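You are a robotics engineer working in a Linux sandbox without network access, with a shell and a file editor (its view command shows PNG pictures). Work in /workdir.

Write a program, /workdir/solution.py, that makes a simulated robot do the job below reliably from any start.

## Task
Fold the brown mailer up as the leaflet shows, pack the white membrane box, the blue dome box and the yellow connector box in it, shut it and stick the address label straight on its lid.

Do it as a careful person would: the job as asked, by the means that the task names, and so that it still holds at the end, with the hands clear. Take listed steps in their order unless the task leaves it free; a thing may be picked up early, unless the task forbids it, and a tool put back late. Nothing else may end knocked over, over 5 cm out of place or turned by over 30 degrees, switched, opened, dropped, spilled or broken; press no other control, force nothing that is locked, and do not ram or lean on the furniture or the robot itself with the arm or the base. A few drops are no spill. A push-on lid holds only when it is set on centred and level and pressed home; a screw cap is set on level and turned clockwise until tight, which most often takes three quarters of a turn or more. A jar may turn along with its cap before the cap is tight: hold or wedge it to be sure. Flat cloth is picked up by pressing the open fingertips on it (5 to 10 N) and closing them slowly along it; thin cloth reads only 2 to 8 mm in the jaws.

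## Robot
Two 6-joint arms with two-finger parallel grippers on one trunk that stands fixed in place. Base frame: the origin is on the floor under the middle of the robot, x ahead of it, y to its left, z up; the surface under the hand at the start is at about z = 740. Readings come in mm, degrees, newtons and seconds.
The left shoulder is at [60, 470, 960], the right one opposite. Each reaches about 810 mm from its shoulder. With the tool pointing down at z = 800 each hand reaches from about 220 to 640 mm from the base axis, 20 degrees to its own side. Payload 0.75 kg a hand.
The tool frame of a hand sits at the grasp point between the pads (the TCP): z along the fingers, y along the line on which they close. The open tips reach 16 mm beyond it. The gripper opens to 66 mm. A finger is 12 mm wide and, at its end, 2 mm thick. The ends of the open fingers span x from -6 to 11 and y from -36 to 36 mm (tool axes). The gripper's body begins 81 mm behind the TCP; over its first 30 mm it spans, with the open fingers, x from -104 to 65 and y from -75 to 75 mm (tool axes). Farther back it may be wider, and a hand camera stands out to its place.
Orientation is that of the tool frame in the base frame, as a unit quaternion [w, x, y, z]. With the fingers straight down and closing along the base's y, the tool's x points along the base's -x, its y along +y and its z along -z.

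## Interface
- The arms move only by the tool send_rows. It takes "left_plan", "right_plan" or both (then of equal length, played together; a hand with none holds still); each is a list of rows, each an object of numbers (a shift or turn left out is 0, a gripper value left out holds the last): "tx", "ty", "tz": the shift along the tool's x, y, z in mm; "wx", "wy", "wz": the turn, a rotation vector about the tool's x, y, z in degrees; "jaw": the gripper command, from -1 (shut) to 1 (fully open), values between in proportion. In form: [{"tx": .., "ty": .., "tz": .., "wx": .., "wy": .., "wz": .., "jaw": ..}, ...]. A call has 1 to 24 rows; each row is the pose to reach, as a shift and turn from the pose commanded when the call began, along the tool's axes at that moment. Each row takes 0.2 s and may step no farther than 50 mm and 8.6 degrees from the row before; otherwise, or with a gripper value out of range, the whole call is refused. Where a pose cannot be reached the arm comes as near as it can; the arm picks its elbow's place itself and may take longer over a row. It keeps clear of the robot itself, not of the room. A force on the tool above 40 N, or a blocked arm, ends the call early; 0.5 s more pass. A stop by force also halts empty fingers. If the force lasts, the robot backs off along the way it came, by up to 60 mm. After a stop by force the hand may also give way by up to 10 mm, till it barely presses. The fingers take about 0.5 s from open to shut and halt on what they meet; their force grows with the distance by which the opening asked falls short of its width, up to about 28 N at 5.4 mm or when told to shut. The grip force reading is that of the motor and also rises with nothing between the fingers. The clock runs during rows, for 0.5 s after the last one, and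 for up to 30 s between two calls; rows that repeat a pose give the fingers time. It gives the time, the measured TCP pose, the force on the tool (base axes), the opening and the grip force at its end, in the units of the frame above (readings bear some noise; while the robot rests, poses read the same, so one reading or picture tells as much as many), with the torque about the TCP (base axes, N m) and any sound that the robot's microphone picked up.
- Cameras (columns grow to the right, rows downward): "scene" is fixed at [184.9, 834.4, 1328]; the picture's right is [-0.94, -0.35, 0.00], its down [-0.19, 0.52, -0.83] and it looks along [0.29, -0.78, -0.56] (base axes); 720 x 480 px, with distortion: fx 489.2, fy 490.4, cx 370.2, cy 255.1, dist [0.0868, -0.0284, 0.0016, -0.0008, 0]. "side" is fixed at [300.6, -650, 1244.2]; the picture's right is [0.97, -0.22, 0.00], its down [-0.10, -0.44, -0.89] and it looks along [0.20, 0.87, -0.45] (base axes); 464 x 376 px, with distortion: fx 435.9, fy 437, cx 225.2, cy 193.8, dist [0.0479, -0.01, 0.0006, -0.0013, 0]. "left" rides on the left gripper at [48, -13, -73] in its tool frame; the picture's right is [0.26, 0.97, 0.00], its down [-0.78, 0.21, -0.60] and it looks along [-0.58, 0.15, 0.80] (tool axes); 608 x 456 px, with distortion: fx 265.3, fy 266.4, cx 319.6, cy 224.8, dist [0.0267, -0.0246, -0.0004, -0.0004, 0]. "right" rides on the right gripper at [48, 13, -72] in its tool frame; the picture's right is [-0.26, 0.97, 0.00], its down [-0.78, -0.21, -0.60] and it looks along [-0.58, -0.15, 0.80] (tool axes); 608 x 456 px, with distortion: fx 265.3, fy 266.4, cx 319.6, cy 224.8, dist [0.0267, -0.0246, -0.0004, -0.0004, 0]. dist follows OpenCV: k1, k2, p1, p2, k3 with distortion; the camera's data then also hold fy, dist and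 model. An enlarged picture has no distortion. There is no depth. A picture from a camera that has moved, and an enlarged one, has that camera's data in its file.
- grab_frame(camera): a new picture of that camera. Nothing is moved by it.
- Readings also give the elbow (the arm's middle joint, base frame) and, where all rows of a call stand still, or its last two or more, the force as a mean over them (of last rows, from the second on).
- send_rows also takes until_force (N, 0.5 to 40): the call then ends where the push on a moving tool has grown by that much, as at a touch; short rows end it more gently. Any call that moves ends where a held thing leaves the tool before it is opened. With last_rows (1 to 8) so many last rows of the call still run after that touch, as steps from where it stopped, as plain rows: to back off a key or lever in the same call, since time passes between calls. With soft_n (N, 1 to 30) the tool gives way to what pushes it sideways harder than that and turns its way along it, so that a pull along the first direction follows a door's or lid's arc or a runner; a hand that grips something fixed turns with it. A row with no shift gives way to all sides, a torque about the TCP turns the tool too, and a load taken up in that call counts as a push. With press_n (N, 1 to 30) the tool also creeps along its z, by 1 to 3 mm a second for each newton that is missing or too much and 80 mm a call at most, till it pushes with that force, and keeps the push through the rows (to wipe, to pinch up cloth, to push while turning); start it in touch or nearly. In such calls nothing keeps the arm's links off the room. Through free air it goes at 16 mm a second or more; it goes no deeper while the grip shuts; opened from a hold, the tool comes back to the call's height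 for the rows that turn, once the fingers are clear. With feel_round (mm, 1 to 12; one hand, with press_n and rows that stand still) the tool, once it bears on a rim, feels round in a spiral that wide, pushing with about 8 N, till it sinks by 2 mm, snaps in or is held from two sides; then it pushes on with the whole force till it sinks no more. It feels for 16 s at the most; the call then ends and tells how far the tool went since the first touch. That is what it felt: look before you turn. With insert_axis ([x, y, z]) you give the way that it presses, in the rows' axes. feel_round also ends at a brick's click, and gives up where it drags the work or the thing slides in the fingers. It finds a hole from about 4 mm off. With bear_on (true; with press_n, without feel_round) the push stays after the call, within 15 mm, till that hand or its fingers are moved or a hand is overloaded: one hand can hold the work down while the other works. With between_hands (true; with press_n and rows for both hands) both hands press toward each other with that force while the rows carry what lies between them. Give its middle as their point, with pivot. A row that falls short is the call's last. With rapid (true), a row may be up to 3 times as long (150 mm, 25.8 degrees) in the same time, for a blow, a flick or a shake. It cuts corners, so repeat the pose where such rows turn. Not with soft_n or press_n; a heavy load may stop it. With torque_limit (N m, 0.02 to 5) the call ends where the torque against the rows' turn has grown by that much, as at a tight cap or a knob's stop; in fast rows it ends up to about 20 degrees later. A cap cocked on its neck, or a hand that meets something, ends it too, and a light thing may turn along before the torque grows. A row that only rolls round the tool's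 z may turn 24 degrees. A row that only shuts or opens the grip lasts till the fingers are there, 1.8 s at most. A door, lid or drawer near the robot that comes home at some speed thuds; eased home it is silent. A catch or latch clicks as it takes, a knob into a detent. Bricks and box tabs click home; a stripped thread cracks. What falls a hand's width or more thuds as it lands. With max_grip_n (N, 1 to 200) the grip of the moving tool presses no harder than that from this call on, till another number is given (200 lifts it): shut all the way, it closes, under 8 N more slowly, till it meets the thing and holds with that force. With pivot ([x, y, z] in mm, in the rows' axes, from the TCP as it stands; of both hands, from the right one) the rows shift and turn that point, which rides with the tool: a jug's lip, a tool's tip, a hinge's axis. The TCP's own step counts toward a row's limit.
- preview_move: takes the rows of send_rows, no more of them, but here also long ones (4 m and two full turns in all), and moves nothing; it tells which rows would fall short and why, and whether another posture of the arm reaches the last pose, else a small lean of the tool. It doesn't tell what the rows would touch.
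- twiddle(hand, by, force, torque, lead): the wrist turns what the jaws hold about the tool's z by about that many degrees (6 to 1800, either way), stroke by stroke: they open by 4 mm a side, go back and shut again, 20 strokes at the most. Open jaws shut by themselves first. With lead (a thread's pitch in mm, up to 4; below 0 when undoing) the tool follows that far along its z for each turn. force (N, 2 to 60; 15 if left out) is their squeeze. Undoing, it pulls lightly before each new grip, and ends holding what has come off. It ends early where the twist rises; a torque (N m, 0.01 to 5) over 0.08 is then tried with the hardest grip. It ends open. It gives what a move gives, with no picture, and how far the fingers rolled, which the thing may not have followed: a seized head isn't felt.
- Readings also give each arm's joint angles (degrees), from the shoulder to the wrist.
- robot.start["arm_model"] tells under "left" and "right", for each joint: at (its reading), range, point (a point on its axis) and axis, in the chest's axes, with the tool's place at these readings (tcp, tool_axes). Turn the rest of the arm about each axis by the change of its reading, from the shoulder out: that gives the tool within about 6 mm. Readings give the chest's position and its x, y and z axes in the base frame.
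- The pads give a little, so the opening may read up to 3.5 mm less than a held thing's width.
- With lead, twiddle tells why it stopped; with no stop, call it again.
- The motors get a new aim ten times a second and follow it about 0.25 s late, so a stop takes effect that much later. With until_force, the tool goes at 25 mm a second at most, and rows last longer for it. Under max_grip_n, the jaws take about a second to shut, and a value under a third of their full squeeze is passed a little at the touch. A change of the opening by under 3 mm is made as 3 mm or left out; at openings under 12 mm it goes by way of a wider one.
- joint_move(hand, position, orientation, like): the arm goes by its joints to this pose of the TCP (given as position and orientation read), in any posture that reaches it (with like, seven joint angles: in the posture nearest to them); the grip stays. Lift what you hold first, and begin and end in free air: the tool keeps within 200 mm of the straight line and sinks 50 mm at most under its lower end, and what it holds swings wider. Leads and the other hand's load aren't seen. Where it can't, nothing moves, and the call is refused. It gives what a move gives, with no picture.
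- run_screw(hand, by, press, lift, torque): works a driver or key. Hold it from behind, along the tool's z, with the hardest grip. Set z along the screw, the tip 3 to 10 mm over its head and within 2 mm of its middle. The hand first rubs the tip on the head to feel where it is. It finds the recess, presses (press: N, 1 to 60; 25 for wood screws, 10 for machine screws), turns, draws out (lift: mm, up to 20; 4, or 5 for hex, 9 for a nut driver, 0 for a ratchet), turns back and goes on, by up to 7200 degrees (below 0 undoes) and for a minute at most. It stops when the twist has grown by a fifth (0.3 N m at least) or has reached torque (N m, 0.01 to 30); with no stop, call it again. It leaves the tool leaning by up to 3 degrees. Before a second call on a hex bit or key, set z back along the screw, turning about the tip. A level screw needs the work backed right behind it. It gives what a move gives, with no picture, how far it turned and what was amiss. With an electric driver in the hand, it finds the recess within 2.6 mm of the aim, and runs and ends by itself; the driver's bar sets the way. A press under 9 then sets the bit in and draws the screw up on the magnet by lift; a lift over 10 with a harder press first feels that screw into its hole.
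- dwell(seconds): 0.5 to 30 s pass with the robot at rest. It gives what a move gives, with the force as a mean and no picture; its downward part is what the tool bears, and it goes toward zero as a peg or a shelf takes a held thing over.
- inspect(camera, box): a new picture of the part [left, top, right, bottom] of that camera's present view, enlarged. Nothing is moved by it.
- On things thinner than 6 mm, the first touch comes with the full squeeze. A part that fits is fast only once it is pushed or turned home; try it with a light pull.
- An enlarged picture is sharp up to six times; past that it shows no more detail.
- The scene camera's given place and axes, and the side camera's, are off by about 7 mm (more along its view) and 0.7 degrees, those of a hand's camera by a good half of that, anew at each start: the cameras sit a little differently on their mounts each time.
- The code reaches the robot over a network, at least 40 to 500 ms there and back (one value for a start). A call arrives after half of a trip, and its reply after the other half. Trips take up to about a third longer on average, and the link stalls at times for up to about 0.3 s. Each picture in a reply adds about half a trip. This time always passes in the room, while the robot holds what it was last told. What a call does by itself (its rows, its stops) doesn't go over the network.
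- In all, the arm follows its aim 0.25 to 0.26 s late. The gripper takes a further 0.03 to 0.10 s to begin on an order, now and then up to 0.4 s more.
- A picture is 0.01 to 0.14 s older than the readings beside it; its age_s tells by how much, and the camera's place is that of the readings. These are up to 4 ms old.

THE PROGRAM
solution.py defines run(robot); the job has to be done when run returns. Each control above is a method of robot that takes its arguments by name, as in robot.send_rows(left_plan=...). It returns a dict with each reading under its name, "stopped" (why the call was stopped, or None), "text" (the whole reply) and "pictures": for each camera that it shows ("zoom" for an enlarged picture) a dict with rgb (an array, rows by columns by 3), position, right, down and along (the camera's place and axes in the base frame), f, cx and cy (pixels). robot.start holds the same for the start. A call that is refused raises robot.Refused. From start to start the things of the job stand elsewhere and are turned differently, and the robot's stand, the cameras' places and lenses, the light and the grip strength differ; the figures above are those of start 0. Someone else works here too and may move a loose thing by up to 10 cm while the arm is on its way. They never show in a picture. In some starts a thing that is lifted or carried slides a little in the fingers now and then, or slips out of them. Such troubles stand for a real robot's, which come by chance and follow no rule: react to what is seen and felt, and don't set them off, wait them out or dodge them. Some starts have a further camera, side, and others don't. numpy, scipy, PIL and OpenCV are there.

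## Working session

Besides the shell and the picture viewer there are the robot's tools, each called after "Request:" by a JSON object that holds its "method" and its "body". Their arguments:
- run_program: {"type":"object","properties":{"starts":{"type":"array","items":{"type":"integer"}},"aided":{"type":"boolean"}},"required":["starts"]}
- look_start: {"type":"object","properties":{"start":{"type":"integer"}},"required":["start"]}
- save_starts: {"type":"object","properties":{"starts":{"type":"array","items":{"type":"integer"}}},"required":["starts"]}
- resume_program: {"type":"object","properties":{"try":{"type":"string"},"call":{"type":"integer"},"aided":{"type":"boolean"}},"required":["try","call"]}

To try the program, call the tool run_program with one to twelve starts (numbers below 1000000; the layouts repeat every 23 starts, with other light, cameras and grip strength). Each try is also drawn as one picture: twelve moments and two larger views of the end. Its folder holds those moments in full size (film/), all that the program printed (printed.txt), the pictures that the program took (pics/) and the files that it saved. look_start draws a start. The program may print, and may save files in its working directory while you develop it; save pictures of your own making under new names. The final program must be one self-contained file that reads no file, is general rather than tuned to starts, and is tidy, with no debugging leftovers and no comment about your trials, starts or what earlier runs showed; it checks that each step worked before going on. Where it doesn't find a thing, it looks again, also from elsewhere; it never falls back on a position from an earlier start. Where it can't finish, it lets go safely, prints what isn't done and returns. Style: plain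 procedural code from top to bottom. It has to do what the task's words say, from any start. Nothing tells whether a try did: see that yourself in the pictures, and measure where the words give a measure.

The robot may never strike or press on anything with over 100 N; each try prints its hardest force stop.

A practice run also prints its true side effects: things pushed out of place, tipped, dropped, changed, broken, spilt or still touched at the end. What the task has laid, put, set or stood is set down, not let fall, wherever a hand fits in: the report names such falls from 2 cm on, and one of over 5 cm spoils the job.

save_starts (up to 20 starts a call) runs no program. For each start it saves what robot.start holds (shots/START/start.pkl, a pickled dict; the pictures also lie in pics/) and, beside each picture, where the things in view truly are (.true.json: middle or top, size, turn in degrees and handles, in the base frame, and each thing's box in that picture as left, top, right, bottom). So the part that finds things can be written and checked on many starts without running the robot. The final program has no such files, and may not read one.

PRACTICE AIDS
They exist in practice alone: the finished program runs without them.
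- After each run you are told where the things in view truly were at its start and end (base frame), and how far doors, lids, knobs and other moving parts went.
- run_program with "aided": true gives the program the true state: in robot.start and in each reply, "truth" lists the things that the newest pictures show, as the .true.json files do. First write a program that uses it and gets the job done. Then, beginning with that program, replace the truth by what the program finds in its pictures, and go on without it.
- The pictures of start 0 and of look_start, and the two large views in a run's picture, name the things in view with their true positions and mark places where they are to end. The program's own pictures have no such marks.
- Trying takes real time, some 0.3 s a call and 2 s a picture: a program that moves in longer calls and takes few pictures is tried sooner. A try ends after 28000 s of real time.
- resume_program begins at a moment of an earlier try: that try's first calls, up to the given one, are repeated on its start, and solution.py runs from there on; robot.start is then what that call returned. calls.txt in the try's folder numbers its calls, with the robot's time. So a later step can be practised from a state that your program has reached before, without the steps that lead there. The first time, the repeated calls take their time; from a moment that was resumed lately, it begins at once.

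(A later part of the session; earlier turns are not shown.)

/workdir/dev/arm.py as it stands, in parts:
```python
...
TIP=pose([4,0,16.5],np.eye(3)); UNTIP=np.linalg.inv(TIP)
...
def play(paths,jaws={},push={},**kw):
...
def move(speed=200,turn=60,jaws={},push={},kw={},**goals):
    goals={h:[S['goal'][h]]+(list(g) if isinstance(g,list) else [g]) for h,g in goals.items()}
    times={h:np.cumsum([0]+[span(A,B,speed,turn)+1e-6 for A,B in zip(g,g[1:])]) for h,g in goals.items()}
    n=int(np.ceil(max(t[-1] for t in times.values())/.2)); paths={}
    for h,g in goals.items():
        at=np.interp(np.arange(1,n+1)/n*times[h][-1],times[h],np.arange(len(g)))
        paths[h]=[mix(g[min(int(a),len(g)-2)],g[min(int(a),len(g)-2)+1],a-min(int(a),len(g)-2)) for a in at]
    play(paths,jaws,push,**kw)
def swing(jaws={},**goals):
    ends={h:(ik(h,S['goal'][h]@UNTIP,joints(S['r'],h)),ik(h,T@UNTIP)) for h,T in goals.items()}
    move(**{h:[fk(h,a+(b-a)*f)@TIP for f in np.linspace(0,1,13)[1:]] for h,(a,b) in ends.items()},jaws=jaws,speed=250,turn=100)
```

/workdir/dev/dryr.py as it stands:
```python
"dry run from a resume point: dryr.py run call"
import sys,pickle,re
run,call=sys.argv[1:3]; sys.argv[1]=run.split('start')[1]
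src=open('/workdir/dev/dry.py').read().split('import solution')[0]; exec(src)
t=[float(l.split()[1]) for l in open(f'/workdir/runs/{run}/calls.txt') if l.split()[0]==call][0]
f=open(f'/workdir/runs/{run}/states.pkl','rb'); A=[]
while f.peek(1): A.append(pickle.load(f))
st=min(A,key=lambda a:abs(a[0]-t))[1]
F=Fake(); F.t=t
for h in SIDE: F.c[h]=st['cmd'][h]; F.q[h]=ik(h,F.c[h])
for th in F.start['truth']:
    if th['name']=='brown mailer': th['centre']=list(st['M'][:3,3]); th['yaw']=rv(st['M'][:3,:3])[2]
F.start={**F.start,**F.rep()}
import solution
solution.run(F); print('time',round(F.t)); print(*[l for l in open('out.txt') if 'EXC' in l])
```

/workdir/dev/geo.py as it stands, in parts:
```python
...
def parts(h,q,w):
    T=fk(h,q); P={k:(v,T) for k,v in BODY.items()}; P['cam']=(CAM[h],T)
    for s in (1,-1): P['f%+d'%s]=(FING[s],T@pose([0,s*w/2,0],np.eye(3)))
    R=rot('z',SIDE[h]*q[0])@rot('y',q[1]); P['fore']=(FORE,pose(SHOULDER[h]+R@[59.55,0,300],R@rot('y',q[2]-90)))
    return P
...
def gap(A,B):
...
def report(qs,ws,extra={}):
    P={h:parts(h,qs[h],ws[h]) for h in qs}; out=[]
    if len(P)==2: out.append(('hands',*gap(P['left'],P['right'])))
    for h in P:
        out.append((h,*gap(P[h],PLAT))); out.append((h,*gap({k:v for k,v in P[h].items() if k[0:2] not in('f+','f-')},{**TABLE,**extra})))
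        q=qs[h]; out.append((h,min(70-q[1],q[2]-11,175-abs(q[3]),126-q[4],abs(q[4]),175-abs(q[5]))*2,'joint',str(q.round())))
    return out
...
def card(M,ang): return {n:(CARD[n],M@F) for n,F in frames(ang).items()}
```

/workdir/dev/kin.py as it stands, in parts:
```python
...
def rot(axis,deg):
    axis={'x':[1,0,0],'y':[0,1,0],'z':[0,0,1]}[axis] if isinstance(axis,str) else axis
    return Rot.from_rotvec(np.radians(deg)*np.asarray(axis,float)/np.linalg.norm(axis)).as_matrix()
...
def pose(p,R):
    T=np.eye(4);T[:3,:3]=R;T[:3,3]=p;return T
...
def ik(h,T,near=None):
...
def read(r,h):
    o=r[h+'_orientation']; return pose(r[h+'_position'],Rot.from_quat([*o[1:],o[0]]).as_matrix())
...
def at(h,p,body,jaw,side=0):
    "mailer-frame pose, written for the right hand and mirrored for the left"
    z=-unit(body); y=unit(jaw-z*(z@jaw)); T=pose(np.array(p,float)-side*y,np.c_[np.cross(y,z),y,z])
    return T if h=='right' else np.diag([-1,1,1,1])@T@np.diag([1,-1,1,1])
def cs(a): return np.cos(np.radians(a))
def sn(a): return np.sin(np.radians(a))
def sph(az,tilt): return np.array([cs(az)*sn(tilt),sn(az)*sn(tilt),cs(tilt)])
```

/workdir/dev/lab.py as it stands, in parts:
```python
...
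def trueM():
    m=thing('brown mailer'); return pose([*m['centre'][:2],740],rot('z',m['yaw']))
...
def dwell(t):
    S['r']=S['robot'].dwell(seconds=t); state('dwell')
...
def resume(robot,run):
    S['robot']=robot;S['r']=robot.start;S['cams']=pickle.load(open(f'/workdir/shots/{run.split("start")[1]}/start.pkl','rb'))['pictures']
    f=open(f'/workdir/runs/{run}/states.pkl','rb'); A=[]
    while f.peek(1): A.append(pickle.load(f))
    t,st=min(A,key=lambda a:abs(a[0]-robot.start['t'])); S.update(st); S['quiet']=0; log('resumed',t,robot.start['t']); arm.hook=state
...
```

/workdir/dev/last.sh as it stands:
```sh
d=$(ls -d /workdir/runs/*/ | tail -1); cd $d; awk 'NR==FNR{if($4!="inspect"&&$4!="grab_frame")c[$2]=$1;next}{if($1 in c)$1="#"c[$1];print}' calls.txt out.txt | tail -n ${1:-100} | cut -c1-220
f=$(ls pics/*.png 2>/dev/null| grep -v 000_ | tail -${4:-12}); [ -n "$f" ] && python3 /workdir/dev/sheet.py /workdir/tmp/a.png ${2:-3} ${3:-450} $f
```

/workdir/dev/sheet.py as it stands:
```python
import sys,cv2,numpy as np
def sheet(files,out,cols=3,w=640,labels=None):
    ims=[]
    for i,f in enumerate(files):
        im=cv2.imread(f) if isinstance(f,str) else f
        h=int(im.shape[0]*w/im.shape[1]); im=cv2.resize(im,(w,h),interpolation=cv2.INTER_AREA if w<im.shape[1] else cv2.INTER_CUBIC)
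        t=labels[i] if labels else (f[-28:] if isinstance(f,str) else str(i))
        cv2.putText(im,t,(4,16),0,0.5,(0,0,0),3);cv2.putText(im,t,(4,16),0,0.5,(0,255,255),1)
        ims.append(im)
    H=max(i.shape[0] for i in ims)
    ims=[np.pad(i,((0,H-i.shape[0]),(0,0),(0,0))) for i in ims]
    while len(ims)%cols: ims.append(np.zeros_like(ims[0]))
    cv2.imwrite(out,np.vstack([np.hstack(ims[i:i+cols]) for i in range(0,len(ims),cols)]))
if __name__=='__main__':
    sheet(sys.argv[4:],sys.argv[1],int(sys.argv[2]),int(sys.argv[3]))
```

Request:
{"method": "resume_program", "body": {"try": "056_start12", "call": 12, "aided": true}}

```text
start 12: the program ran to its end; ended at 20 s after 2 calls; force stops 1, the hardest at 40 N; side effects: pk box left roll is still touched; pk box left inner is still touched; picture: runs/057_start12/film.png
truly, at the start (base frame, mm): brown mailer middle [395.0, 18.0, 741.0], turned -88.0 degrees; white membrane box middle [310.0, 208.0, 748.0], turned -102.0 degrees; brown mailer inside top [399.0, 18.0, 743.0], turned -88.0 degrees; blue dome box middle [494.0, 276.0, 748.0], turned -14.0 degrees; yellow connector box middle [623.0, 177.0, 748.0], turned -95.0 degrees; address label middle [299.0, -358.0, 815.0], turned -80.0 degrees; brown mailer right front ear middle [328.0, -95.0, 741.0], turned to -0.0 degrees (shut 90.0, open 0.0); brown mailer right outer wall middle [400.0, -100.0, 741.0], turned to -0.0 degrees (shut 90.0, open 0.0); brown mailer right wall top middle [401.0, -128.0, 741.0], turned to 0.0 degrees (shut 90.0, open 0.0); brown mailer right inner wall middle [402.0, -155.0, 741.0], turned to 0.0 degrees (shut 90.0, open 0.0); brown mailer front wall middle [322.0, 15.0, 741.0], turned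 to 0.0 degrees (shut 90.0, open 0.0); brown mailer right back ear middle [471.0, -90.0, 741.0], turned to 0.0 degrees (shut 90.0, open 0.0); brown mailer back wall middle [468.0, 21.0, 741.0], turned to -0.0 degrees (shut 90.0, open 0.0); brown mailer left inner wall middle [388.0, 191.0, 741.0], turned to 0.0 degrees (shut 90.0, open 0.0); brown mailer left wall top middle [389.0, 164.0, 741.0], turned to 0.0 degrees (shut 90.0, open 0.0); brown mailer right lid wing middle [544.0, -76.0, 741.0], turned to 0.0 degrees (shut 90.0, open 0.0)
truly, at the end (base frame, mm): brown mailer middle [396.0, 9.0, 742.0], turned -89.0 degrees; white membrane box middle [310.0, 208.0, 748.0], turned -102.0 degrees; brown mailer inside top [400.0, 9.0, 743.0], turned -89.0 degrees; blue dome box middle [494.0, 276.0, 748.0], turned -14.0 degrees; yellow connector box middle [623.0, 177.0, 748.0], turned -95.0 degrees; address label middle [299.0, -358.0, 815.0], turned -80.0 degrees; brown mailer left inner wall middle [394.0, 173.0, 760.0], turned to 50.5 degrees (shut 90.0, open 0.0); brown mailer left wall top middle [394.0, 155.0, 741.0], turned to 0.4 degrees (shut 90.0, open 0.0); brown mailer left outer wall middle [394.0, 127.0, 741.0], turned to -0.1 degrees (shut 90.0, open 0.0); brown mailer left back ear middle [466.0, 121.0, 742.0], turned to 0.0 degrees (shut 90.0, open 0.0); brown mailer left front ear middle [323.0, 118.0, 742.0], turned to 0.1 degrees (shut 90.0, open 0.0); brown mailer left lid wing middle [540.0, 110.0, 742.0], turned to 0.1 degrees (shut 90.0, open 0.0); label feeder middle [359.0, -348.0, 777.0], turned -80.0 degrees; brown mailer back wall middle [469.0, 10.0, 742.0], turned to 0.0 degrees (shut 90.0, open 0.0); brown mailer right inner wall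 middle [399.0, -164.0, 742.0], turned to -0.0 degrees (shut 90.0, open 0.0); brown mailer right wall top middle [398.0, -137.0, 742.0], turned to 0.0 degrees (shut 90.0, open 0.0)
truly, parts that move: brown mailer right front ear turns from 90 (shut) to 0 (open) degrees: -0 at the start, -0 to -0 on the way, -0 at the end; brown mailer right outer wall turns from 90 (shut) to 0 (open) degrees: -0 at the start, -0 to -0 on the way, -0 at the end; brown mailer right wall top turns from 90 (shut) to 0 (open) degrees: 0 at the start, 0 to 0 on the way, 0 at the end; brown mailer right inner wall turns from 90 (shut) to 0 (open) degrees: 0 at the start, 0 to 0 on the way, -0 at the end; brown mailer front wall turns from 90 (shut) to 0 (open) degrees: 0 at the start, 0 to 0 on the way, 0 at the end; brown mailer right back ear turns from 90 (shut) to 0 (open) degrees: 0 at the start, 0 to 0 on the way, 0 at the end; brown mailer back wall turns from 90 (shut) to 0 (open) degrees: -0 at the start, -0 to 0.1 on the way, 0 at the end; brown mailer left inner wall turns from 90 (shut) to 0 (open) degrees: 0 at the start, 0 to 73.1 on the way, 50.5 at the end
```

```bash
cd /workdir; bash dev/last.sh 40 2 560 6
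```

```text
resumed 16.1 16.1
#13 10 l-162,26,6 e-5,4,0 w44/0 F7 394,9,742,-90,0 liw=34
#14 10 l-156,25,6 e-12,3,1 w33/0 F4 396,9,742,-89,0 liw=50 stopped: stopped in row 3 (left hand): the force on the tool passed its limit at 40 N (the readings stopped in row 3 (left hand): the force on the tool passed it
EXC  RuntimeError('stop')
```

```bash
cd /workdir
cat > dev/d4.py <<'E'
from geo import *
from arm import TIP,UNTIP
import sys
from scipy.optimize import minimize
np.set_printoptions(suppress=True,precision=1)
h=sys.argv[1]; y0=float(sys.argv[2]); g='left' if h=='right' else 'right'
M=pose([362,y0,740],rot('z',-90))
ang={'front':85,'back':85,h+' outer':90,h+' top':80,h+' inner':100}
C=card(M,ang); C={k:v for k,v in C.items() if not k.startswith(h) or 'wing' in k}
def poses(p):
    l,yr,zr,yl,az,t,sp=p
    R=M@at(h,(90,yr,zr),(0,-sn(l),cs(l)),(1,0,0))
    L=M@at(h,(87,yl,52),sph(az,t),(cs(sp),sn(sp),0))
    return R,L
def score(p,v=0):
    R,L=poses(p); q={h:ik(h,R@UNTIP),g:ik(g,L@UNTIP)}; w={h:10,g:0}
    out=report(q,w)
    for k in q: out.append((k,*gap(parts(k,q[k],w[k]),C)))
    s=min(o[1] for o in out)
    pen=max(0,p[2]-32)+max(0,abs(p[3])-36)+max(0,8-p[2])
    if v: print(p,[(o[0],round(o[1]),*o[2:]) for o in sorted(out,key=lambda o:o[1])[:4]],q[g],q[h])
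    return -s+3*pen
rng=np.random.default_rng(0)
X=rng.uniform([5,-20,15,10,150,20,-180],[50,15,32,36,260,75,180],(500,7)); sc=np.array([score(x) for x in X])
for i in np.argsort(sc)[:4]:
    x=X[i]; s=sc[i]
    for k in range(150):
        y=x+rng.normal(size=7)*[4,4,3,3,7,4,10]*(1-k/170); t=score(y)
        if t<s: x,s=y,t
    score(x,1)
E
cd dev; (time python3 d4.py right 110) 2>&1 | tail -8 & (cd /workdir/dev; python3 d4.py left 60 > ../tmp/l.txt); wait; cat ../tmp/l.txt
```

```text
[ 39.5   3.4  29.7  12.8 172.7  40.8  -5.3] [('left', 3, 'cam', 'lid'), ('right', 7, 'f-1', 'front'), ('hands', 7, 'f+1', 'f-1'), ('left', 9, 'joint', '[ 43.  38.  95.  61.  37. 171.]')] [ 43.   37.7  95.5  61.3  37.3 170.7] [ 71.4  50.7  73.9 -49.2  52.8 -78.5]
[ 36.5  -6.2  26.6   7.5 192.8  49.5  16.8] [('left', 4, 'cam', 'lid'), ('hands', 4, 'f-1', 'f-1'), ('right', 4, 'f-1', 'front'), ('right', 12, 'd405', 'platform')] [ 46.9  34.1 109.8 110.9  24.3 142.6] [ 71.5  50.1  74.  -45.2  52.6 -81.1]
[ 47.4  20.7  17.5  26.9 209.9  42.3 -18. ] [('left', 1, 'cam', 'lid'), ('hands', 1, 'f+1', 'f-1'), ('right', 1, 'f-1', 'front'), ('left', 12, 'joint', '[ 52.  33. 107. 106.   6. 101.]')] [ 51.6  33.2 106.5 106.2   5.9 101.3] [ 71.8  54.6  73.3 -60.7  53.3 -69.1]
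[ 31.3   3.9  21.7  26.4 182.3  32.4   2.3] [('left', 4, 'rail', 'lid'), ('hands', 8, 'rail', 'cam'), ('right', 9, 'f+1', 'front'), ('left', 23, 'joint', '[  46.   37.   92.   42.   33. -164.]')] [  46.    36.9   92.2   41.6   32.5 -163.7] [ 68.8  51.   70.8 -37.7  52.4 -89.2]

real	0m12.578s
user	0m12.445s
sys	0m0.032s
[ 40.2  10.2  22.5  15.2 173.6  38.4  -1.3] [('right', 4, 'cam', 'lid'), ('left', 4, 'f+1', 'front'), ('hands', 6, 'f+1', 'f+1'), ('right', 13, 'joint', '[  56.   63.   42.   33.   49. -140.]')] [  55.8   63.4   41.8   32.5   48.6 -140.3] [ 62.1  31.9 117.4 -77.2  35.8 -50.4]
[ 35.2 -10.1  29.4   5.7 191.3  48.7  18.7] [('right', 5, 'cam', 'lid'), ('hands', 5, 'f+1', 'f+1'), ('left', 5, 'f+1', 'front'), ('left', 8, 'd405', 'platform')] [  59.3   53.6   67.6   51.4   18.6 -141.9] [ 62.9  28.5 118.4 -66.3  34.1 -60.1]
[ 46.4  14.7  21.6  25.7 210.9  37.5 -28.7] [('hands', 1, 'f+1', 'f-1'), ('left', 1, 'f+1', 'front'), ('right', 1, 'rail', 'lid'), ('left', 20, 'd405', 'table')] [  62.9   57.5   53.9   -4.4   31.2 -148.3] [ 63.8  34.3 118.2 -87.   40.6 -39.4]
[  39.6  -11.7   28.1   24.8  183.4   40.  -179.7] [('right', -1, 'motor', 'tuck'), ('left', 1, 'f+1', 'front'), ('left', 4, 'd405', 'platform'), ('hands', 15, 'rail', 'cam')] [56.  61.3 46.9 30.5 40.1 37.3] [ 65.   29.8 119.7 -74.6  36.8 -50.2]
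```

```bash
cd /workdir; cat > solution.py <<'E'
import sys
sys.path.insert(0,'/workdir/dev')
from steps import *
@safe
def run(robot):
    resume(robot,'047_start12'); h='right'; g='left'; S['M']=trueM(); ang=S['ang']
    move(**{h:[I(h,75,0,0,14),I(h,60,0,0,14)]},push={h:[0,0,0]},speed=80)
    move(**{h:I(h,56,0,0,14)},jaws={h:56},speed=10)
    move(**{h:I(h,56,0,0,-9.5)},speed=50)
    move(**{h:[I(h,68,0,0,-9.5),I(h,80,0,0,-9.5)]},jaws={h:14},speed=40)
    play({h:[I(h,80,0,0,-9.5)]*3},jaws={h:0})
    move(**{h:[I(h,a,b,0,s-6.8) for a,b,s in ((72,15,-3),(60,30,-2),(40,56,0))]},speed=50,push={h:V(2*SIDE[h],0,-2)})
    move(**{h:[I(h,a,b,0,s-6.8) for a,b,s in ((25,74,1),(12,88,2),(4,97,3))]},speed=50,push={h:V(0,0,-3)}); dwell(3)
    move(**{h:[I(h,a,b,0,-4) for a,b in ((30,68),(55,42),(86,12))]},speed=70,push={h:V(-1.5*SIDE[h],0,0)}); dwell(2)
    move(**{h:[I(h,70,22,0,-4),I(h,48,40,0,-4)]},push={h:[0,0,0]},speed=80); ang.update({h+' outer':48,h+' top':40})
    move(**{h:I(h,48,40,0,2,3)},jaws={h:40},speed=20); move(**{h:I(h,48,40,0,70,3)})
    nudge(h); look(130); S['M']=trueM()
    T,w=fork(h,(148,52),(138,55),0,0)
    move(right=[up(T,55),T],jaws={h:w},speed=100)
    for O,N,k in (((146,34),(105,55),0),((118,37),(74,60),0),((96,38),(58,54),.2),((96,32),(61,43),.6),((96,27),(67,32),1),((96,22),(75,24),1)):
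        T,w=fork(h,O,N,-8*k,-.2*k); move(right=T,jaws={h:w},push={h:V(-1,0,0)},speed=30,turn=25)
    for w in (14,0): move(right=fork(h,(96,20),(84,20))[0],jaws={h:w},speed=20,push={h:[0,0,0]}); dwell(.5)
    look(110)
    move(right=fork(h,(96,20),(84,20))[0],jaws={h:60},speed=20); move(right=fork(h,(96,110),(84,110))[0])
    look(110)
E
python3 dev/dryr.py 047_start12 168 | cut -c1-200
```

```text
line | [7] | right joint-[  45.0   23.0  117.0   49.0   16.0 -178.0] -5
line | [8] | right joint-[  43.0   23.0  119.0   72.0   17.0 -201.0] -53
line | [9] | right joint-[  45.0   27.0  117.0   80.0   15.0 -208.0] -66
line | [21] | right joint-[  41.0   30.0  106.0   40.0   33.0 -172.0] 7
line | [21] | right joint-[  42.0   30.0  105.0   40.0   33.0 -171.0] 9
time 279
```

Request:
{"method": "resume_program", "body": {"try": "047_start12", "call": 168, "aided": true}}

```text
start 12: the program ran to its end; ended at 239 s after 2 calls; force stops 0; side effects: pk box is still touched; pk box right inner is still touched; picture: runs/058_start12/film.png
truly, at the start (base frame, mm): brown mailer middle [395.0, 18.0, 741.0], turned -88.0 degrees; white membrane box middle [310.0, 208.0, 748.0], turned -102.0 degrees; brown mailer inside top [399.0, 18.0, 743.0], turned -88.0 degrees; blue dome box middle [494.0, 276.0, 748.0], turned -14.0 degrees; yellow connector box middle [623.0, 177.0, 748.0], turned -95.0 degrees; address label middle [299.0, -358.0, 815.0], turned -80.0 degrees; brown mailer right front ear middle [328.0, -95.0, 741.0], turned to -0.0 degrees (shut 90.0, open 0.0); brown mailer right outer wall middle [400.0, -100.0, 741.0], turned to -0.0 degrees (shut 90.0, open 0.0); brown mailer right wall top middle [401.0, -128.0, 741.0], turned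 to 0.0 degrees (shut 90.0, open 0.0); brown mailer right inner wall middle [402.0, -155.0, 741.0], turned to 0.0 degrees (shut 90.0, open 0.0); brown mailer front wall middle [322.0, 15.0, 741.0], turned to 0.0 degrees (shut 90.0, open 0.0); brown mailer right back ear middle [471.0, -90.0, 741.0], turned to 0.0 degrees (shut 90.0, open 0.0); brown mailer back wall middle [468.0, 21.0, 741.0], turned to -0.0 degrees (shut 90.0, open 0.0); brown mailer left inner wall middle [388.0, 191.0, 741.0], turned to 0.0 degrees (shut 90.0, open 0.0); brown mailer left wall top middle [389.0, 164.0, 741.0], turned to 0.0 degrees (shut 90.0, open 0.0); brown mailer right lid wing middle [544.0, -76.0, 741.0], turned to 0.0 degrees (shut 90.0, open 0.0)
truly, at the end (base frame, mm): brown mailer middle [367.0, 25.0, 741.0], turned -89.0 degrees; white membrane box middle [329.0, 422.0, 748.0], turned -180.0 degrees; brown mailer inside top [371.0, 25.0, 743.0], turned -89.0 degrees; blue dome box middle [515.0, 199.0, 748.0], turned -10.0 degrees; yellow connector box middle [623.0, 177.0, 748.0], turned -95.0 degrees; address label middle [299.0, -358.0, 815.0], turned -80.0 degrees; brown mailer right inner wall middle [370.0, -124.0, 798.0], turned to 14.8 degrees (shut 90.0, open 0.0); brown mailer right wall top middle [369.0, -108.0, 776.0], turned to -0.4 degrees (shut 90.0, open 0.0); brown mailer left front ear middle [324.0, 129.0, 768.0], turned to 44.6 degrees (shut 90.0, open 0.0); brown mailer left back ear middle [402.0, 119.0, 770.0], turned to 79.7 degrees (shut 90.0, open 0.0); brown mailer left outer wall middle [366.0, 143.0, 742.0], turned to 0.5 degrees (shut 90.0, open 0.0); brown mailer right outer wall middle [369.0, -87.0, 758.0], turned to 41.2 degrees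 (shut 90.0, open 0.0); brown mailer right front ear middle [333.0, -67.0, 770.0], turned to 87.7 degrees (shut 90.0, open 0.0); brown mailer front wall middle [312.0, 24.0, 765.0], turned to 72.4 degrees (shut 90.0, open 0.0); brown mailer right back ear middle [405.0, -71.0, 770.0], turned to 73.4 degrees (shut 90.0, open 0.0); brown mailer left wall top middle [365.0, 170.0, 742.0], turned to 0.2 degrees (shut 90.0, open 0.0)
truly, parts that move: brown mailer right front ear turns from 90 (shut) to 0 (open) degrees: -0 at the start, -35.8 to 157.4 on the way, 87.7 at the end; brown mailer right outer wall turns from 90 (shut) to 0 (open) degrees: -0 at the start, -0.1 to 85.9 on the way, 41.2 at the end; brown mailer right wall top turns from 90 (shut) to 0 (open) degrees: 0 at the start, -3.2 to 8.8 on the way, -0.4 at the end; brown mailer right inner wall turns from 90 (shut) to 0 (open) degrees: 0 at the start, 0 to 66.2 on the way, 14.8 at the end; brown mailer front wall turns from 90 (shut) to 0 (open) degrees: 0 at the start, 0 to 90.4 on the way, 72.4 at the end; brown mailer right back ear turns from 90 (shut) to 0 (open) degrees: 0 at the start, -1.3 to 133.5 on the way, 73.4 at the end; brown mailer back wall turns from 90 (shut) to 0 (open) degrees: -0 at the start, -0 to 81.4 on the way, 72.1 at the end; brown mailer left inner wall turns from 90 (shut) to 0 (open) degrees: 0 at the start, 0 to 19.4 on the way, 19.4 at the end
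```

```bash
cd /workdir; bash dev/last.sh 40 2 560 6 | cut -c1-170
```

```text
resumed 236.9 236.9
#169 7 r131,-7,58 e2,1,-4 w2/20 F-6 rbe=74 riw=9 row=54 rwt=-2
#170 8 r146,-8,52 e-3,0,2 w38/0 F-1 367,25,741,-89,0 riw=15 row=41 rwt=-0 right hand out of reach, approached as far as the arm can: row 2 (row 2: joint 6 at its end (1 i
EXC  RuntimeError('stop')
```

```bash
cd /workdir; python3 - <<'E'
s=open('solution.py').read()
a=s.index("    move(**{h:[I(h,75,0,0,14)"); b=s.index("    play({h:[I(h,80,0,0,-9.5)]*3}")
s=s[:a]+"""    move(**{h:I(h,76,0,0,12,-34)},jaws={h:50},push={h:[0,0,0]},speed=60)
    move(**{h:I(h,76,0,0,-9.5,-34)},speed=50)
    move(**{h:[I(h,76,0,0,-9.5,-10),I(h,80,0,0,-9.5)]},jaws={h:14},speed=40,push={h:V(-SIDE[h],0,0)})
"""+s[b:]
open('solution.py','w').write(s)
E
python3 dev/dryr.py 047_start12 168 | cut -c1-200
```

```text
line | [20] | right joint-[  41.0   30.0  106.0   40.0   33.0 -172.0] 7
line | [20] | right joint-[  42.0   30.0  105.0   40.0   33.0 -171.0] 9
time 278
```

Request:
{"method": "resume_program", "body": {"try": "047_start12", "call": 168, "aided": true}}

```text
start 12: the program ran to its end; ended at 284 s after 38 calls; force stops 0; side effects: pk box is still touched; picture: runs/059_start12/film.png
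truly, at the start (base frame, mm): brown mailer middle [395.0, 18.0, 741.0], turned -88.0 degrees; white membrane box middle [310.0, 208.0, 748.0], turned -102.0 degrees; brown mailer inside top [399.0, 18.0, 743.0], turned -88.0 degrees; blue dome box middle [494.0, 276.0, 748.0], turned -14.0 degrees; yellow connector box middle [623.0, 177.0, 748.0], turned -95.0 degrees; address label middle [299.0, -358.0, 815.0], turned -80.0 degrees; brown mailer right front ear middle [328.0, -95.0, 741.0], turned to -0.0 degrees (shut 90.0, open 0.0); brown mailer right outer wall middle [400.0, -100.0, 741.0], turned to -0.0 degrees (shut 90.0, open 0.0); brown mailer right wall top middle [401.0, -128.0, 741.0], turned to 0.0 degrees (shut 90.0, open 0.0); brown mailer right inner wall middle [402.0, -155.0, 741.0], turned to 0.0 degrees (shut 90.0, open 0.0); brown mailer front wall middle [322.0, 15.0, 741.0], turned to 0.0 degrees (shut 90.0, open 0.0); brown mailer right back ear middle [471.0, -90.0, 741.0], turned to 0.0 degrees (shut 90.0, open 0.0); brown mailer back wall middle [468.0, 21.0, 741.0], turned to -0.0 degrees (shut 90.0, open 0.0); brown mailer left inner wall middle [388.0, 191.0, 741.0], turned to 0.0 degrees (shut 90.0, open 0.0); brown mailer left wall top middle [389.0, 164.0, 741.0], turned to 0.0 degrees (shut 90.0, open 0.0); brown mailer right lid wing middle [544.0, -76.0, 741.0], turned to 0.0 degrees (shut 90.0, open 0.0)
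truly, at the end (base frame, mm): brown mailer middle [367.0, 25.0, 741.0], turned -89.0 degrees; white membrane box middle [329.0, 422.0, 748.0], turned -180.0 degrees; brown mailer inside top [371.0, 25.0, 743.0], turned -89.0 degrees; blue dome box middle [515.0, 199.0, 748.0], turned -10.0 degrees; yellow connector box middle [623.0, 177.0, 748.0], turned -95.0 degrees; address label middle [299.0, -358.0, 815.0], turned -80.0 degrees; brown mailer left front ear middle [329.0, 130.0, 765.0], turned to 38.4 degrees (shut 90.0, open 0.0); brown mailer left back ear middle [398.0, 119.0, 768.0], turned to 79.7 degrees (shut 90.0, open 0.0); brown mailer left outer wall middle [365.0, 143.0, 742.0], turned to 0.5 degrees (shut 90.0, open 0.0); brown mailer front wall middle [318.0, 24.0, 766.0], turned to 88.8 degrees (shut 90.0, open 0.0); brown mailer right inner wall middle [368.0, -79.0, 798.0], turned to 64.0 degrees (shut 90.0, open 0.0); brown mailer back wall middle [420.0, 25.0, 766.0], turned to 79.0 degrees (shut 90.0, open 0.0); brown mailer right lid wing middle [434.0, -74.0, 837.0], turned to -0.2 degrees (shut 90.0, open 0.0); brown mailer left wall top middle [365.0, 170.0, 742.0], turned to 0.2 degrees (shut 90.0, open 0.0); brown mailer right wall top middle [368.0, -100.0, 783.0], turned to 36.9 degrees (shut 90.0, open 0.0); brown mailer right front ear middle [340.0, -66.0, 765.0], turned to 87.7 degrees (shut 90.0, open 0.0)
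truly, parts that move: brown mailer right front ear turns from 90 (shut) to 0 (open) degrees: -0 at the start, -0 to 89.7 on the way, 87.7 at the end; brown mailer right outer wall turns from 90 (shut) to 0 (open) degrees: -0 at the start, -0 to 90.3 on the way, 85.4 at the end; brown mailer right wall top turns from 90 (shut) to 0 (open) degrees: 0 at the start, -3.2 to 89 on the way, 36.9 at the end; brown mailer right inner wall turns from 90 (shut) to 0 (open) degrees: 0 at the start, 0 to 116.2 on the way, 64 at the end; brown mailer front wall turns from 90 (shut) to 0 (open) degrees: 0 at the start, 0 to 89 on the way, 88.8 at the end; brown mailer right back ear turns from 90 (shut) to 0 (open) degrees: 0 at the start, 0 to 90.2 on the way, 88.1 at the end; brown mailer back wall turns from 90 (shut) to 0 (open) degrees: -0 at the start, -0 to 91.8 on the way, 79 at the end; brown mailer left inner wall turns from 90 (shut) to 0 (open) degrees: 0 at the start, 0 to 19.4 on the way, 19.4 at the end
```

```bash
cd /workdir; bash dev/last.sh 40 2 560 6 | cut -c1-170
```

```text
resumed 236.9 236.9
#169 7 r167,-7,54 e-0,1,0 w50/0 F-2 rbe=73 riw=25 row=40 rwt=1
#170 8 r161,-7,32 e-0,1,-1 w50/0 F1
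#171 9 r101,-7,47 e-1,1,-0 w14/1 F1 rbe=82 row=72
#172 10 r101,-8,47 e-1,0,0 w2/20 F-0 rbe=85 riw=8 row=78 rwt=-0
#173 11 r129,-8,32 e-1,-0,-1 w3/20 F-1 rbe=73 row=38 rwt=55
#174 12 r140,-8,9 e-2,-0,1 w3/20 F4 riw=11 row=7 rwt=87
#175 12 dwell r140,-8,8 e-1,-0,0 w2/20 F2 row=6 rwt=89
#176 13 r96,-9,52 e-0,-1,-1 w2/20 F0 rbe=87 riw=6 row=84 rwt=11
#177 13 dwell r95,-9,52 e-1,-1,-1 w2/20 F0 rfe=88 row=85
#178 14 r125,-8,39 e-1,-0,-2 w2/20 F-4 rbe=74 row=47 rwt=37
#179 15 r124,-7,46 e1,1,-1 w40/0 F-3 riw=17 row=44
#180 15 r125,-8,115 e-0,0,-0 w40/0 F-2
#182 16 r68,46,173 e3,3,-1 w0/15 F-1 367,25,741,-89,0 bw=92 l=4 llw=-2 tf=1
#184 16 r59,-55,39 e-1,-4,-1 w0/16 F1 bw=82 fw=89 lfe=39 row=40
#185 16 r139,-39,125 e-1,1,0 w0/16 F-0
#188 18 r149,-1,51 e1,-1,-1 w10/0 F2 rbe=75
#189 20 r145,-0,34 e-1,-0,-0 w46/0 F4 bw=78 rbe=80 riw=32 row=59 rwt=61
#190 20 r117,-0,37 e-0,-0,-0 w49/0 F1 rbe=87 row=82 rwt=55
#191 20 r96,-1,38 e-1,0,0 w43/0 F3 rbe=88 rfe=89 riw=35 row=85 rwt=60
#192 20 r94,-2,34 e-2,3,2 w37/0 F3 riw=42 row=88 rwt=68
#193 20 r80,-2,34 e-2,6,5 w28/2 F5 rbe=90 riw=61 rwt=73
#194 20 r83,-5,28 e-3,3,5 w21/3 F-2 rbe=89 riw=85 rwt=70 stopped: stopped in row 2 (right hand): the held thing left the tool; the commanded pose is now the stopped in ro
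#195 20 l-53,-10,4 e-4,-0,-1 w0/16 F18 r83,-5,28 e-3,3,5 w21/2 F0
#196 21 r86,-5,27 e-4,3,7 w15/2 F2 riw=103 rwt=64 stopped: stopped in row 2 (right hand): the held thing left the tool; the commanded pose is now the stopped in row 2 (ri
#197 21 l-53,-10,4 e-4,-1,-1 w0/16 F18 r87,-6,27 e-3,2,7 w15/2 F-0 riw=105
#198 21 dwell l-53,-10,4 e-4,-1,-1 w0/16 F17 r87,-6,27 e-3,2,7 w15/1 F0
#199 21 r88,-7,27 e-2,1,7 w8/20 F4 riw=116 row=90
#200 21 dwell r88,-7,27 e-2,1,7 w8/20 F3
#203 23 r87,-7,26 e-3,1,6 w60/0 F2 riw=85 row=85 rwt=52
#204 23 r87,-8,118 e-3,0,8 w60/0 F-2 rfe=88 riw=64 rwt=37
```

```bash
cd /workdir
cat > solution.py <<'E'
import sys
sys.path.insert(0,'/workdir/dev')
from steps import *
@safe
def run(robot):
    resume(robot,'059_start12'); h='right'; g='left'; S['M']=trueM()
    U=lambda p:A(g,p,(.3,-.1,1),(1,0,0))
    K=lambda a,r,o=7:U((65,48.5+r*cs(a)+o*sn(a),1.5+r*sn(a)-o*cs(a)))
    move(right=tip(h),push={h:[0,0,-3]})
    with quiet():
        unhold(g); move(left=[U((120,0,200)),U((120,110,205)),U((65,110,200)),K(72,170)])
    move(left=K(84,172),speed=80)
    for a in (86,88,90,93): move(left=K(a,172),speed=80)
    for w in (14,0): move(right=fork(h,(96,22),(84,22))[0],jaws={h:w},speed=20); dwell(.5)
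    T=S['goal'][h]=tip(h)
    for F,z in ((24,-4),(28,-10)):
        play({h:[up(T,z)]*3},jaws={h:0},push={h:[0,0,-F]})
    T=tip(h)
    play({h:[T]*3},jaws={h:0},push={h:[0,0,0]})
    move(right=T,jaws={h:60},speed=20); dwell(1)
E
```

```text
(no output)
```

Request:
{"method": "resume_program", "body": {"try": "059_start12", "call": 195, "aided": true}}

```text
start 12: the program ran to its end; ended at 296 s after 18 calls; force stops 0; side effects: pk box flap is still touched; picture: runs/060_start12/film.png
truly, at the start (base frame, mm): brown mailer middle [395.0, 18.0, 741.0], turned -88.0 degrees; white membrane box middle [310.0, 208.0, 748.0], turned -102.0 degrees; brown mailer inside top [399.0, 18.0, 743.0], turned -88.0 degrees; blue dome box middle [494.0, 276.0, 748.0], turned -14.0 degrees; yellow connector box middle [623.0, 177.0, 748.0], turned -95.0 degrees; address label middle [299.0, -358.0, 815.0], turned -80.0 degrees; brown mailer right front ear middle [328.0, -95.0, 741.0], turned to -0.0 degrees (shut 90.0, open 0.0); brown mailer right outer wall middle [400.0, -100.0, 741.0], turned to -0.0 degrees (shut 90.0, open 0.0); brown mailer right wall top middle [401.0, -128.0, 741.0], turned to 0.0 degrees (shut 90.0, open 0.0); brown mailer right inner wall middle [402.0, -155.0, 741.0], turned to 0.0 degrees (shut 90.0, open 0.0); brown mailer front wall middle [322.0, 15.0, 741.0], turned to 0.0 degrees (shut 90.0, open 0.0); brown mailer right back ear middle [471.0, -90.0, 741.0], turned to 0.0 degrees (shut 90.0, open 0.0); brown mailer back wall middle [468.0, 21.0, 741.0], turned to -0.0 degrees (shut 90.0, open 0.0); brown mailer left inner wall middle [388.0, 191.0, 741.0], turned to 0.0 degrees (shut 90.0, open 0.0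); brown mailer left wall top middle [389.0, 164.0, 741.0], turned to 0.0 degrees (shut 90.0, open 0.0); brown mailer right lid wing middle [544.0, -76.0, 741.0], turned to 0.0 degrees (shut 90.0, open 0.0)
truly, at the end (base frame, mm): brown mailer middle [362.0, 23.0, 741.0], turned -88.0 degrees; white membrane box middle [329.0, 422.0, 748.0], turned -180.0 degrees; brown mailer inside top [366.0, 23.0, 743.0], turned -88.0 degrees; blue dome box middle [515.0, 199.0, 748.0], turned -10.0 degrees; yellow connector box middle [623.0, 177.0, 748.0], turned -95.0 degrees; address label middle [299.0, -358.0, 815.0], turned -80.0 degrees; brown mailer right inner wall middle [364.0, -63.0, 768.0], turned to 97.9 degrees (shut 90.0, open 0.0); brown mailer right outer wall middle [365.0, -70.0, 766.0], turned to 89.5 degrees (shut 90.0, open 0.0); brown mailer right wall top middle [365.0, -67.0, 791.0], turned to 81.2 degrees (shut 90.0, open 0.0); brown mailer right front ear middle [336.0, -68.0, 765.0], turned to 89.4 degrees (shut 90.0, open 0.0); brown mailer right back ear middle [393.0, -66.0, 765.0], turned to 89.4 degrees (shut 90.0, open 0.0); brown mailer tuck flap middle [410.0, 24.0, 905.0], turned to 1.3 degrees (shut 90.0, open 0.0); brown mailer right lid wing middle [414.0, -75.0, 838.0], turned to -0.2 degrees (shut 90.0, open 0.0); brown mailer front wall middle [313.0, 21.0, 766.0], turned to 88.7 degrees (shut 90.0, open 0.0); brown mailer left lid wing middle [408.0, 124.0, 838.0], turned to -1.4 degrees (shut 90.0, open 0.0); brown mailer back wall middle [411.0, 25.0, 766.0], turned to 88.8 degrees (shut 90.0, open 0.0)
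truly, parts that move: brown mailer right front ear turns from 90 (shut) to 0 (open) degrees: -0 at the start, -0 to 89.5 on the way, 89.4 at the end; brown mailer right outer wall turns from 90 (shut) to 0 (open) degrees: -0 at the start, -0 to 90 on the way, 89.5 at the end; brown mailer right wall top turns from 90 (shut) to 0 (open) degrees: 0 at the start, -3.2 to 89 on the way, 81.2 at the end; brown mailer right inner wall turns from 90 (shut) to 0 (open) degrees: 0 at the start, 0 to 110.7 on the way, 97.9 at the end; brown mailer front wall turns from 90 (shut) to 0 (open) degrees: 0 at the start, 0 to 89 on the way, 88.7 at the end; brown mailer right back ear turns from 90 (shut) to 0 (open) degrees: 0 at the start, 0 to 90.2 on the way, 89.4 at the end; brown mailer back wall turns from 90 (shut) to 0 (open) degrees: -0 at the start, -0 to 91.8 on the way, 88.8 at the end; brown mailer left inner wall turns from 90 (shut) to 0 (open) degrees: 0 at the start, 0 to 19.4 on the way, 19.4 at the end
```

```bash
cd /workdir; bash dev/last.sh 40 2 560 6 | cut -c1-170
```

```text
resumed 275.7 275.7
#196 9 r83,-5,27 e0,-0,-0 w21/2 F0
#200 12 l-66,77,179 e-1,4,8 w0/15 F0 362,27,744,-86,1 riw=87
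#201 13 l-67,73,180 e-2,5,7 w0/16 F0 361,27,743,-85,1
#202 13 l-66,65,181 e-1,4,7 w0/16 F1 360,26,742,-85,0 bw=80
#203 13 l-66,60,181 e-1,4,8 w0/16 F1 359,26,741,-85,0 bw=82
#204 13 l-65,50,182 e0,3,9 w0/16 F-0 359,27,741,-84,0 bw=85
#205 14 r86,-7,28 e-4,1,6 w12/3 F0 360,26,742,-86,0 bw=87 riw=101 rwt=72
#206 14 dwell r86,-7,28 e-4,1,6 w12/3 F1
#207 14 r87,-7,27 e-3,1,5 w8/20 F4 362,26,741,-87,0 riw=111 row=90 rwt=69
#208 14 dwell r87,-7,27 e-3,1,5 w8/20 F5
#209 17 r87,-6,27 e0,0,3 w9/20 F23 362,26,742,-87,0 riw=105 rwt=75
#210 17 r90,-10,14 e3,-3,-4 w8/20 F22 362,23,742,-88,0 bw=88 riw=99 rwt=82 heard: click
#211 19 r90,-11,9 e1,-1,-4 w8/20 F-2
#212 20 r89,-8,19 e-1,2,6 w60/0 F-2 362,23,741,-88,0
#213 20 dwell r89,-8,20 e-1,2,6 w60/0 F-2
```

```bash
cd /workdir
python3 - <<'E'
s=open('dev/steps.py').read()
a=s.index("    with quiet():\n        move(**{h:I(h,86,0,0,12,9)}"); b=s.index("def nudge")
s=s[:a]+"""    with quiet():
        move(**{h:I(h,76,0,0,12,-34)},jaws={h:50},push={h:[0,0,0]},speed=60)
        move(**{h:I(h,76,0,0,-9.5,-34)},speed=50)
        move(**{h:[I(h,76,0,0,-9.5,-10),I(h,80,0,0,-9.5)]},jaws={h:14},speed=40,push={h:V(-SIDE[h],0,0)})
    play({h:[I(h,80,0,0,-9.5)]*3},jaws={h:0})
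    move(**{h:[I(h,a,b,0,s-6.8) for a,b,s in ((72,15,-3),(60,30,-2),(40,56,0))]},speed=50,push={h:V(2*SIDE[h],0,-2)})
    move(**{h:[I(h,a,b,0,s-6.8) for a,b,s in ((25,74,1),(12,88,2),(4,top,3))]},speed=50,push={h:V(0,0,-3)}); dwell(3)
    move(**{h:[I(h,a,b,0,-4) for a,b in ((30,68),(55,42),(86,12))]},speed=70,push={h:V(-1.5*SIDE[h],0,0)}); dwell(2)
    with quiet():
        move(**{h:[I(h,70,22,0,-4),I(h,48,40,0,-4)]},push={h:[0,0,0]},speed=80); ang.update({h+' outer':48,h+' top':40})
        move(**{h:I(h,48,40,0,2,3)},jaws={h:40},speed=20)
    move(**{h:I(h,48,40,0,70,3)})
def roll(h):
    T,w=fork(h,(148,52),(138,55),0,0)
    move(**{h:[up(T,55),T]},jaws={h:w},speed=100)
    for O,N,k in (((146,34),(105,55),0),((118,37),(74,60),0),((96,38),(58,54),.2),((96,35),(63,46),.6),((96,33),(70,38),1),((96,33),(77,35),1)):
        T,w=fork(h,O,N,-8*k,-.2*k); move(**{h:T},jaws={h:w},push={h:V(-SIDE[h],0,0)},speed=30,turn=25)
def seat(h):
    Z=lambda z:fork(h,(95,z),(85,z))[0]
    play({h:[Z(z) for z in (32,31,30,29)]},jaws={h:0},push={h:[0,0,-14]})
    play({h:[Z(z) for z in (28,26,24)]},jaws={h:0},push={h:[0,0,-24]})
    play({h:[Z(z) for z in (22,20,18)]},jaws={h:0},push={h:[0,0,-26]})
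    T=tip(h); play({h:[T]*2},jaws={h:0},push={h:[0,0,0]}); move(**{h:T},jaws={h:40})
"""+s[b:]
s=s.replace("def flap(h):","def flap(h,top=97):")
s=s.replace("return U((F@[122,s*63,-7,1])[:3],min(e/80,1))","return U((F@[122,s*(59+min(e,100)*.12),-7,1])[:3],min(e/80,1))")
open('dev/steps.py','w').write(s)
E
cat > solution.py <<'E'
import sys
sys.path.insert(0,'/workdir/dev')
from steps import *
@safe
def run(robot):
    resume(robot,'060_start12'); h='left'; g='right'; S['M']=trueM(); S['ang'].update({'back':89,'front':89,'right outer':90,'right top':85,'right inner':95})
    move(left=[A(h,(65,90,190),(.3,-.1,1),(1,0,0)),A(h,(170,80,190),(.3,-.1,1),(1,0,0))],right=up(tip(g),90))
    swing(left=A(h,(190,20,130),(.5,0,1),(-1,0,0))); S['M']=trueM()
    press(g,A(g,(52,-8,3),(.4,-.15,1),(1,0,0)),18)
    ear(h,'front',88,2,30); S['M']=trueM()
    move(left=A(h,(190,-8,90),(.4,-.1,1),(-1,0,0))); swing(left=A(h,(200,-8,90),(.2,-.2,1),(1,0,0),33))
    flap(h,110); S['M']=trueM(); roll(h); seat(h)
    move(left=up(tip(h),100)); unhold(g); look(130)
E
python3 dev/dryr.py 060_start12 213 | cut -c1-200
```

```text
line | [9] | right cam-right wing 5
line | [10] | left d405-tuck 2
line | [12] | left rail-left inner -11
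line | [12] | left rail-left inner -9
line | [12] | left joint-[  36.0   25.0  115.0   45.0   31.0 -180.0] -11
line | [12] | left joint-[  37.0   25.0  115.0   45.0   31.0 -179.0] -9
line | [12] | left cam-left wing 3 | left joint-[  42.0   27.0  109.0   36.0   30.0 -166.0] 18
line | [12] | left cam-left wing 4
line | [12] | left rail-left inner -0
line | [13] | right cam-right wing 7
time 356
```

```bash
cd /workdir; sed -i 's/((146,34),(105,55),0),((118,37),(74,60),0)/((146,36),(102,54),0),((118,40),(72,59),0)/' dev/steps.py; sed -i 's/(.4,-.15,1),(1,0,0)),18/(.4,-.27,1),(1,0,0)),18/; s/(52,-8,3)/(50,-2,3)/' solution.py; python3 dev/dryr.py 060_start12 213 | cut -c1-200
```

```text
line | [10] | left d405-tuck 2
line | [12] | left rail-left inner -11
line | [12] | left rail-left inner -9
line | [12] | left joint-[  38.0   25.0  113.0   33.0   32.0 -167.0] 16
line | [12] | left joint-[  39.0   25.0  112.0   33.0   32.0 -166.0] 18
line | [12] | left cam-left wing 3
line | [12] | left cam-left wing 4
line | [12] | left rail-left inner -0
time 356
```

Request:
{"method": "resume_program", "body": {"try": "060_start12", "call": 213, "aided": true}}

```text
start 12: the program ran to its end; ended at 358 s after 44 calls; force stops 0; side effects: none; picture: runs/061_start12/film.png
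truly, at the start (base frame, mm): brown mailer middle [395.0, 18.0, 741.0], turned -88.0 degrees; white membrane box middle [310.0, 208.0, 748.0], turned -102.0 degrees; brown mailer inside top [399.0, 18.0, 743.0], turned -88.0 degrees; blue dome box middle [494.0, 276.0, 748.0], turned -14.0 degrees; yellow connector box middle [623.0, 177.0, 748.0], turned -95.0 degrees; address label middle [299.0, -358.0, 815.0], turned -80.0 degrees; brown mailer right front ear middle [328.0, -95.0, 741.0], turned to -0.0 degrees (shut 90.0, open 0.0); brown mailer right outer wall middle [400.0, -100.0, 741.0], turned to -0.0 degrees (shut 90.0, open 0.0); brown mailer right wall top middle [401.0, -128.0, 741.0], turned to 0.0 degrees (shut 90.0, open 0.0); brown mailer right inner wall middle [402.0, -155.0, 741.0], turned to 0.0 degrees (shut 90.0, open 0.0); brown mailer front wall middle [322.0, 15.0, 741.0], turned to 0.0 degrees (shut 90.0, open 0.0); brown mailer right back ear middle [471.0, -90.0, 741.0], turned to 0.0 degrees (shut 90.0, open 0.0); brown mailer back wall middle [468.0, 21.0, 741.0], turned to -0.0 degrees (shut 90.0, open 0.0); brown mailer left inner wall middle [388.0, 191.0, 741.0], turned to 0.0 degrees (shut 90.0, open 0.0); brown mailer left wall top middle [389.0, 164.0, 741.0], turned to 0.0 degrees (shut 90.0, open 0.0); brown mailer right lid wing middle [544.0, -76.0, 741.0], turned to 0.0 degrees (shut 90.0, open 0.0)
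truly, at the end (base frame, mm): brown mailer middle [361.0, 3.0, 741.0], turned -88.0 degrees; white membrane box middle [329.0, 422.0, 748.0], turned -180.0 degrees; brown mailer inside top [365.0, 3.0, 743.0], turned -88.0 degrees; blue dome box middle [515.0, 199.0, 748.0], turned -10.0 degrees; yellow connector box middle [623.0, 177.0, 748.0], turned -95.0 degrees; address label middle [299.0, -358.0, 815.0], turned -80.0 degrees; brown mailer lid middle [410.0, 5.0, 837.0], turned to 0.8 degrees (shut 90.0, open 0.0); brown mailer left lid wing middle [407.0, 104.0, 838.0], turned to -1.3 degrees (shut 90.0, open 0.0); brown mailer tuck flap middle [410.0, 4.0, 905.0], turned to 1.2 degrees (shut 90.0, open 0.0); brown mailer right wall top middle [364.0, -87.0, 790.0], turned to 93.2 degrees (shut 90.0, open 0.0); brown mailer right lid wing middle [414.0, -95.0, 838.0], turned to -0.2 degrees (shut 90.0, open 0.0); brown mailer right inner wall middle [364.0, -83.0, 766.0], turned to 86.0 degrees (shut 90.0, open 0.0); brown mailer front wall middle [312.0, 1.0, 766.0], turned to 89.8 degrees (shut 90.0, open 0.0); brown mailer back wall middle [410.0, 5.0, 766.0], turned to 88.9 degrees (shut 90.0, open 0.0); brown mailer left front ear middle [319.0, 109.0, 765.0], turned to 30.5 degrees (shut 90.0, open 0.0); brown mailer right outer wall middle [364.0, -91.0, 766.0], turned to 89.4 degrees (shut 90.0, open 0.0)
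truly, parts that move: brown mailer right front ear turns from 90 (shut) to 0 (open) degrees: -0 at the start, -0 to -0 on the way, -0 at the end; brown mailer right outer wall turns from 90 (shut) to 0 (open) degrees: -0 at the start, -0 to 90.5 on the way, 89.4 at the end; brown mailer right wall top turns from 90 (shut) to 0 (open) degrees: 0 at the start, 0 to 93.9 on the way, 93.2 at the end; brown mailer right inner wall turns from 90 (shut) to 0 (open) degrees: 0 at the start, 0 to 110.7 on the way, 86 at the end; brown mailer front wall turns from 90 (shut) to 0 (open) degrees: 0 at the start, 0 to 89.8 on the way, 89.8 at the end; brown mailer right back ear turns from 90 (shut) to 0 (open) degrees: 0 at the start, 0 to 90.1 on the way, 89.4 at the end; brown mailer back wall turns from 90 (shut) to 0 (open) degrees: -0 at the start, -0 to 88.9 on the way, 88.9 at the end; brown mailer left inner wall turns from 90 (shut) to 0 (open) degrees: 0 at the start, -32.1 to 62.8 on the way, 2.9 at the end
```

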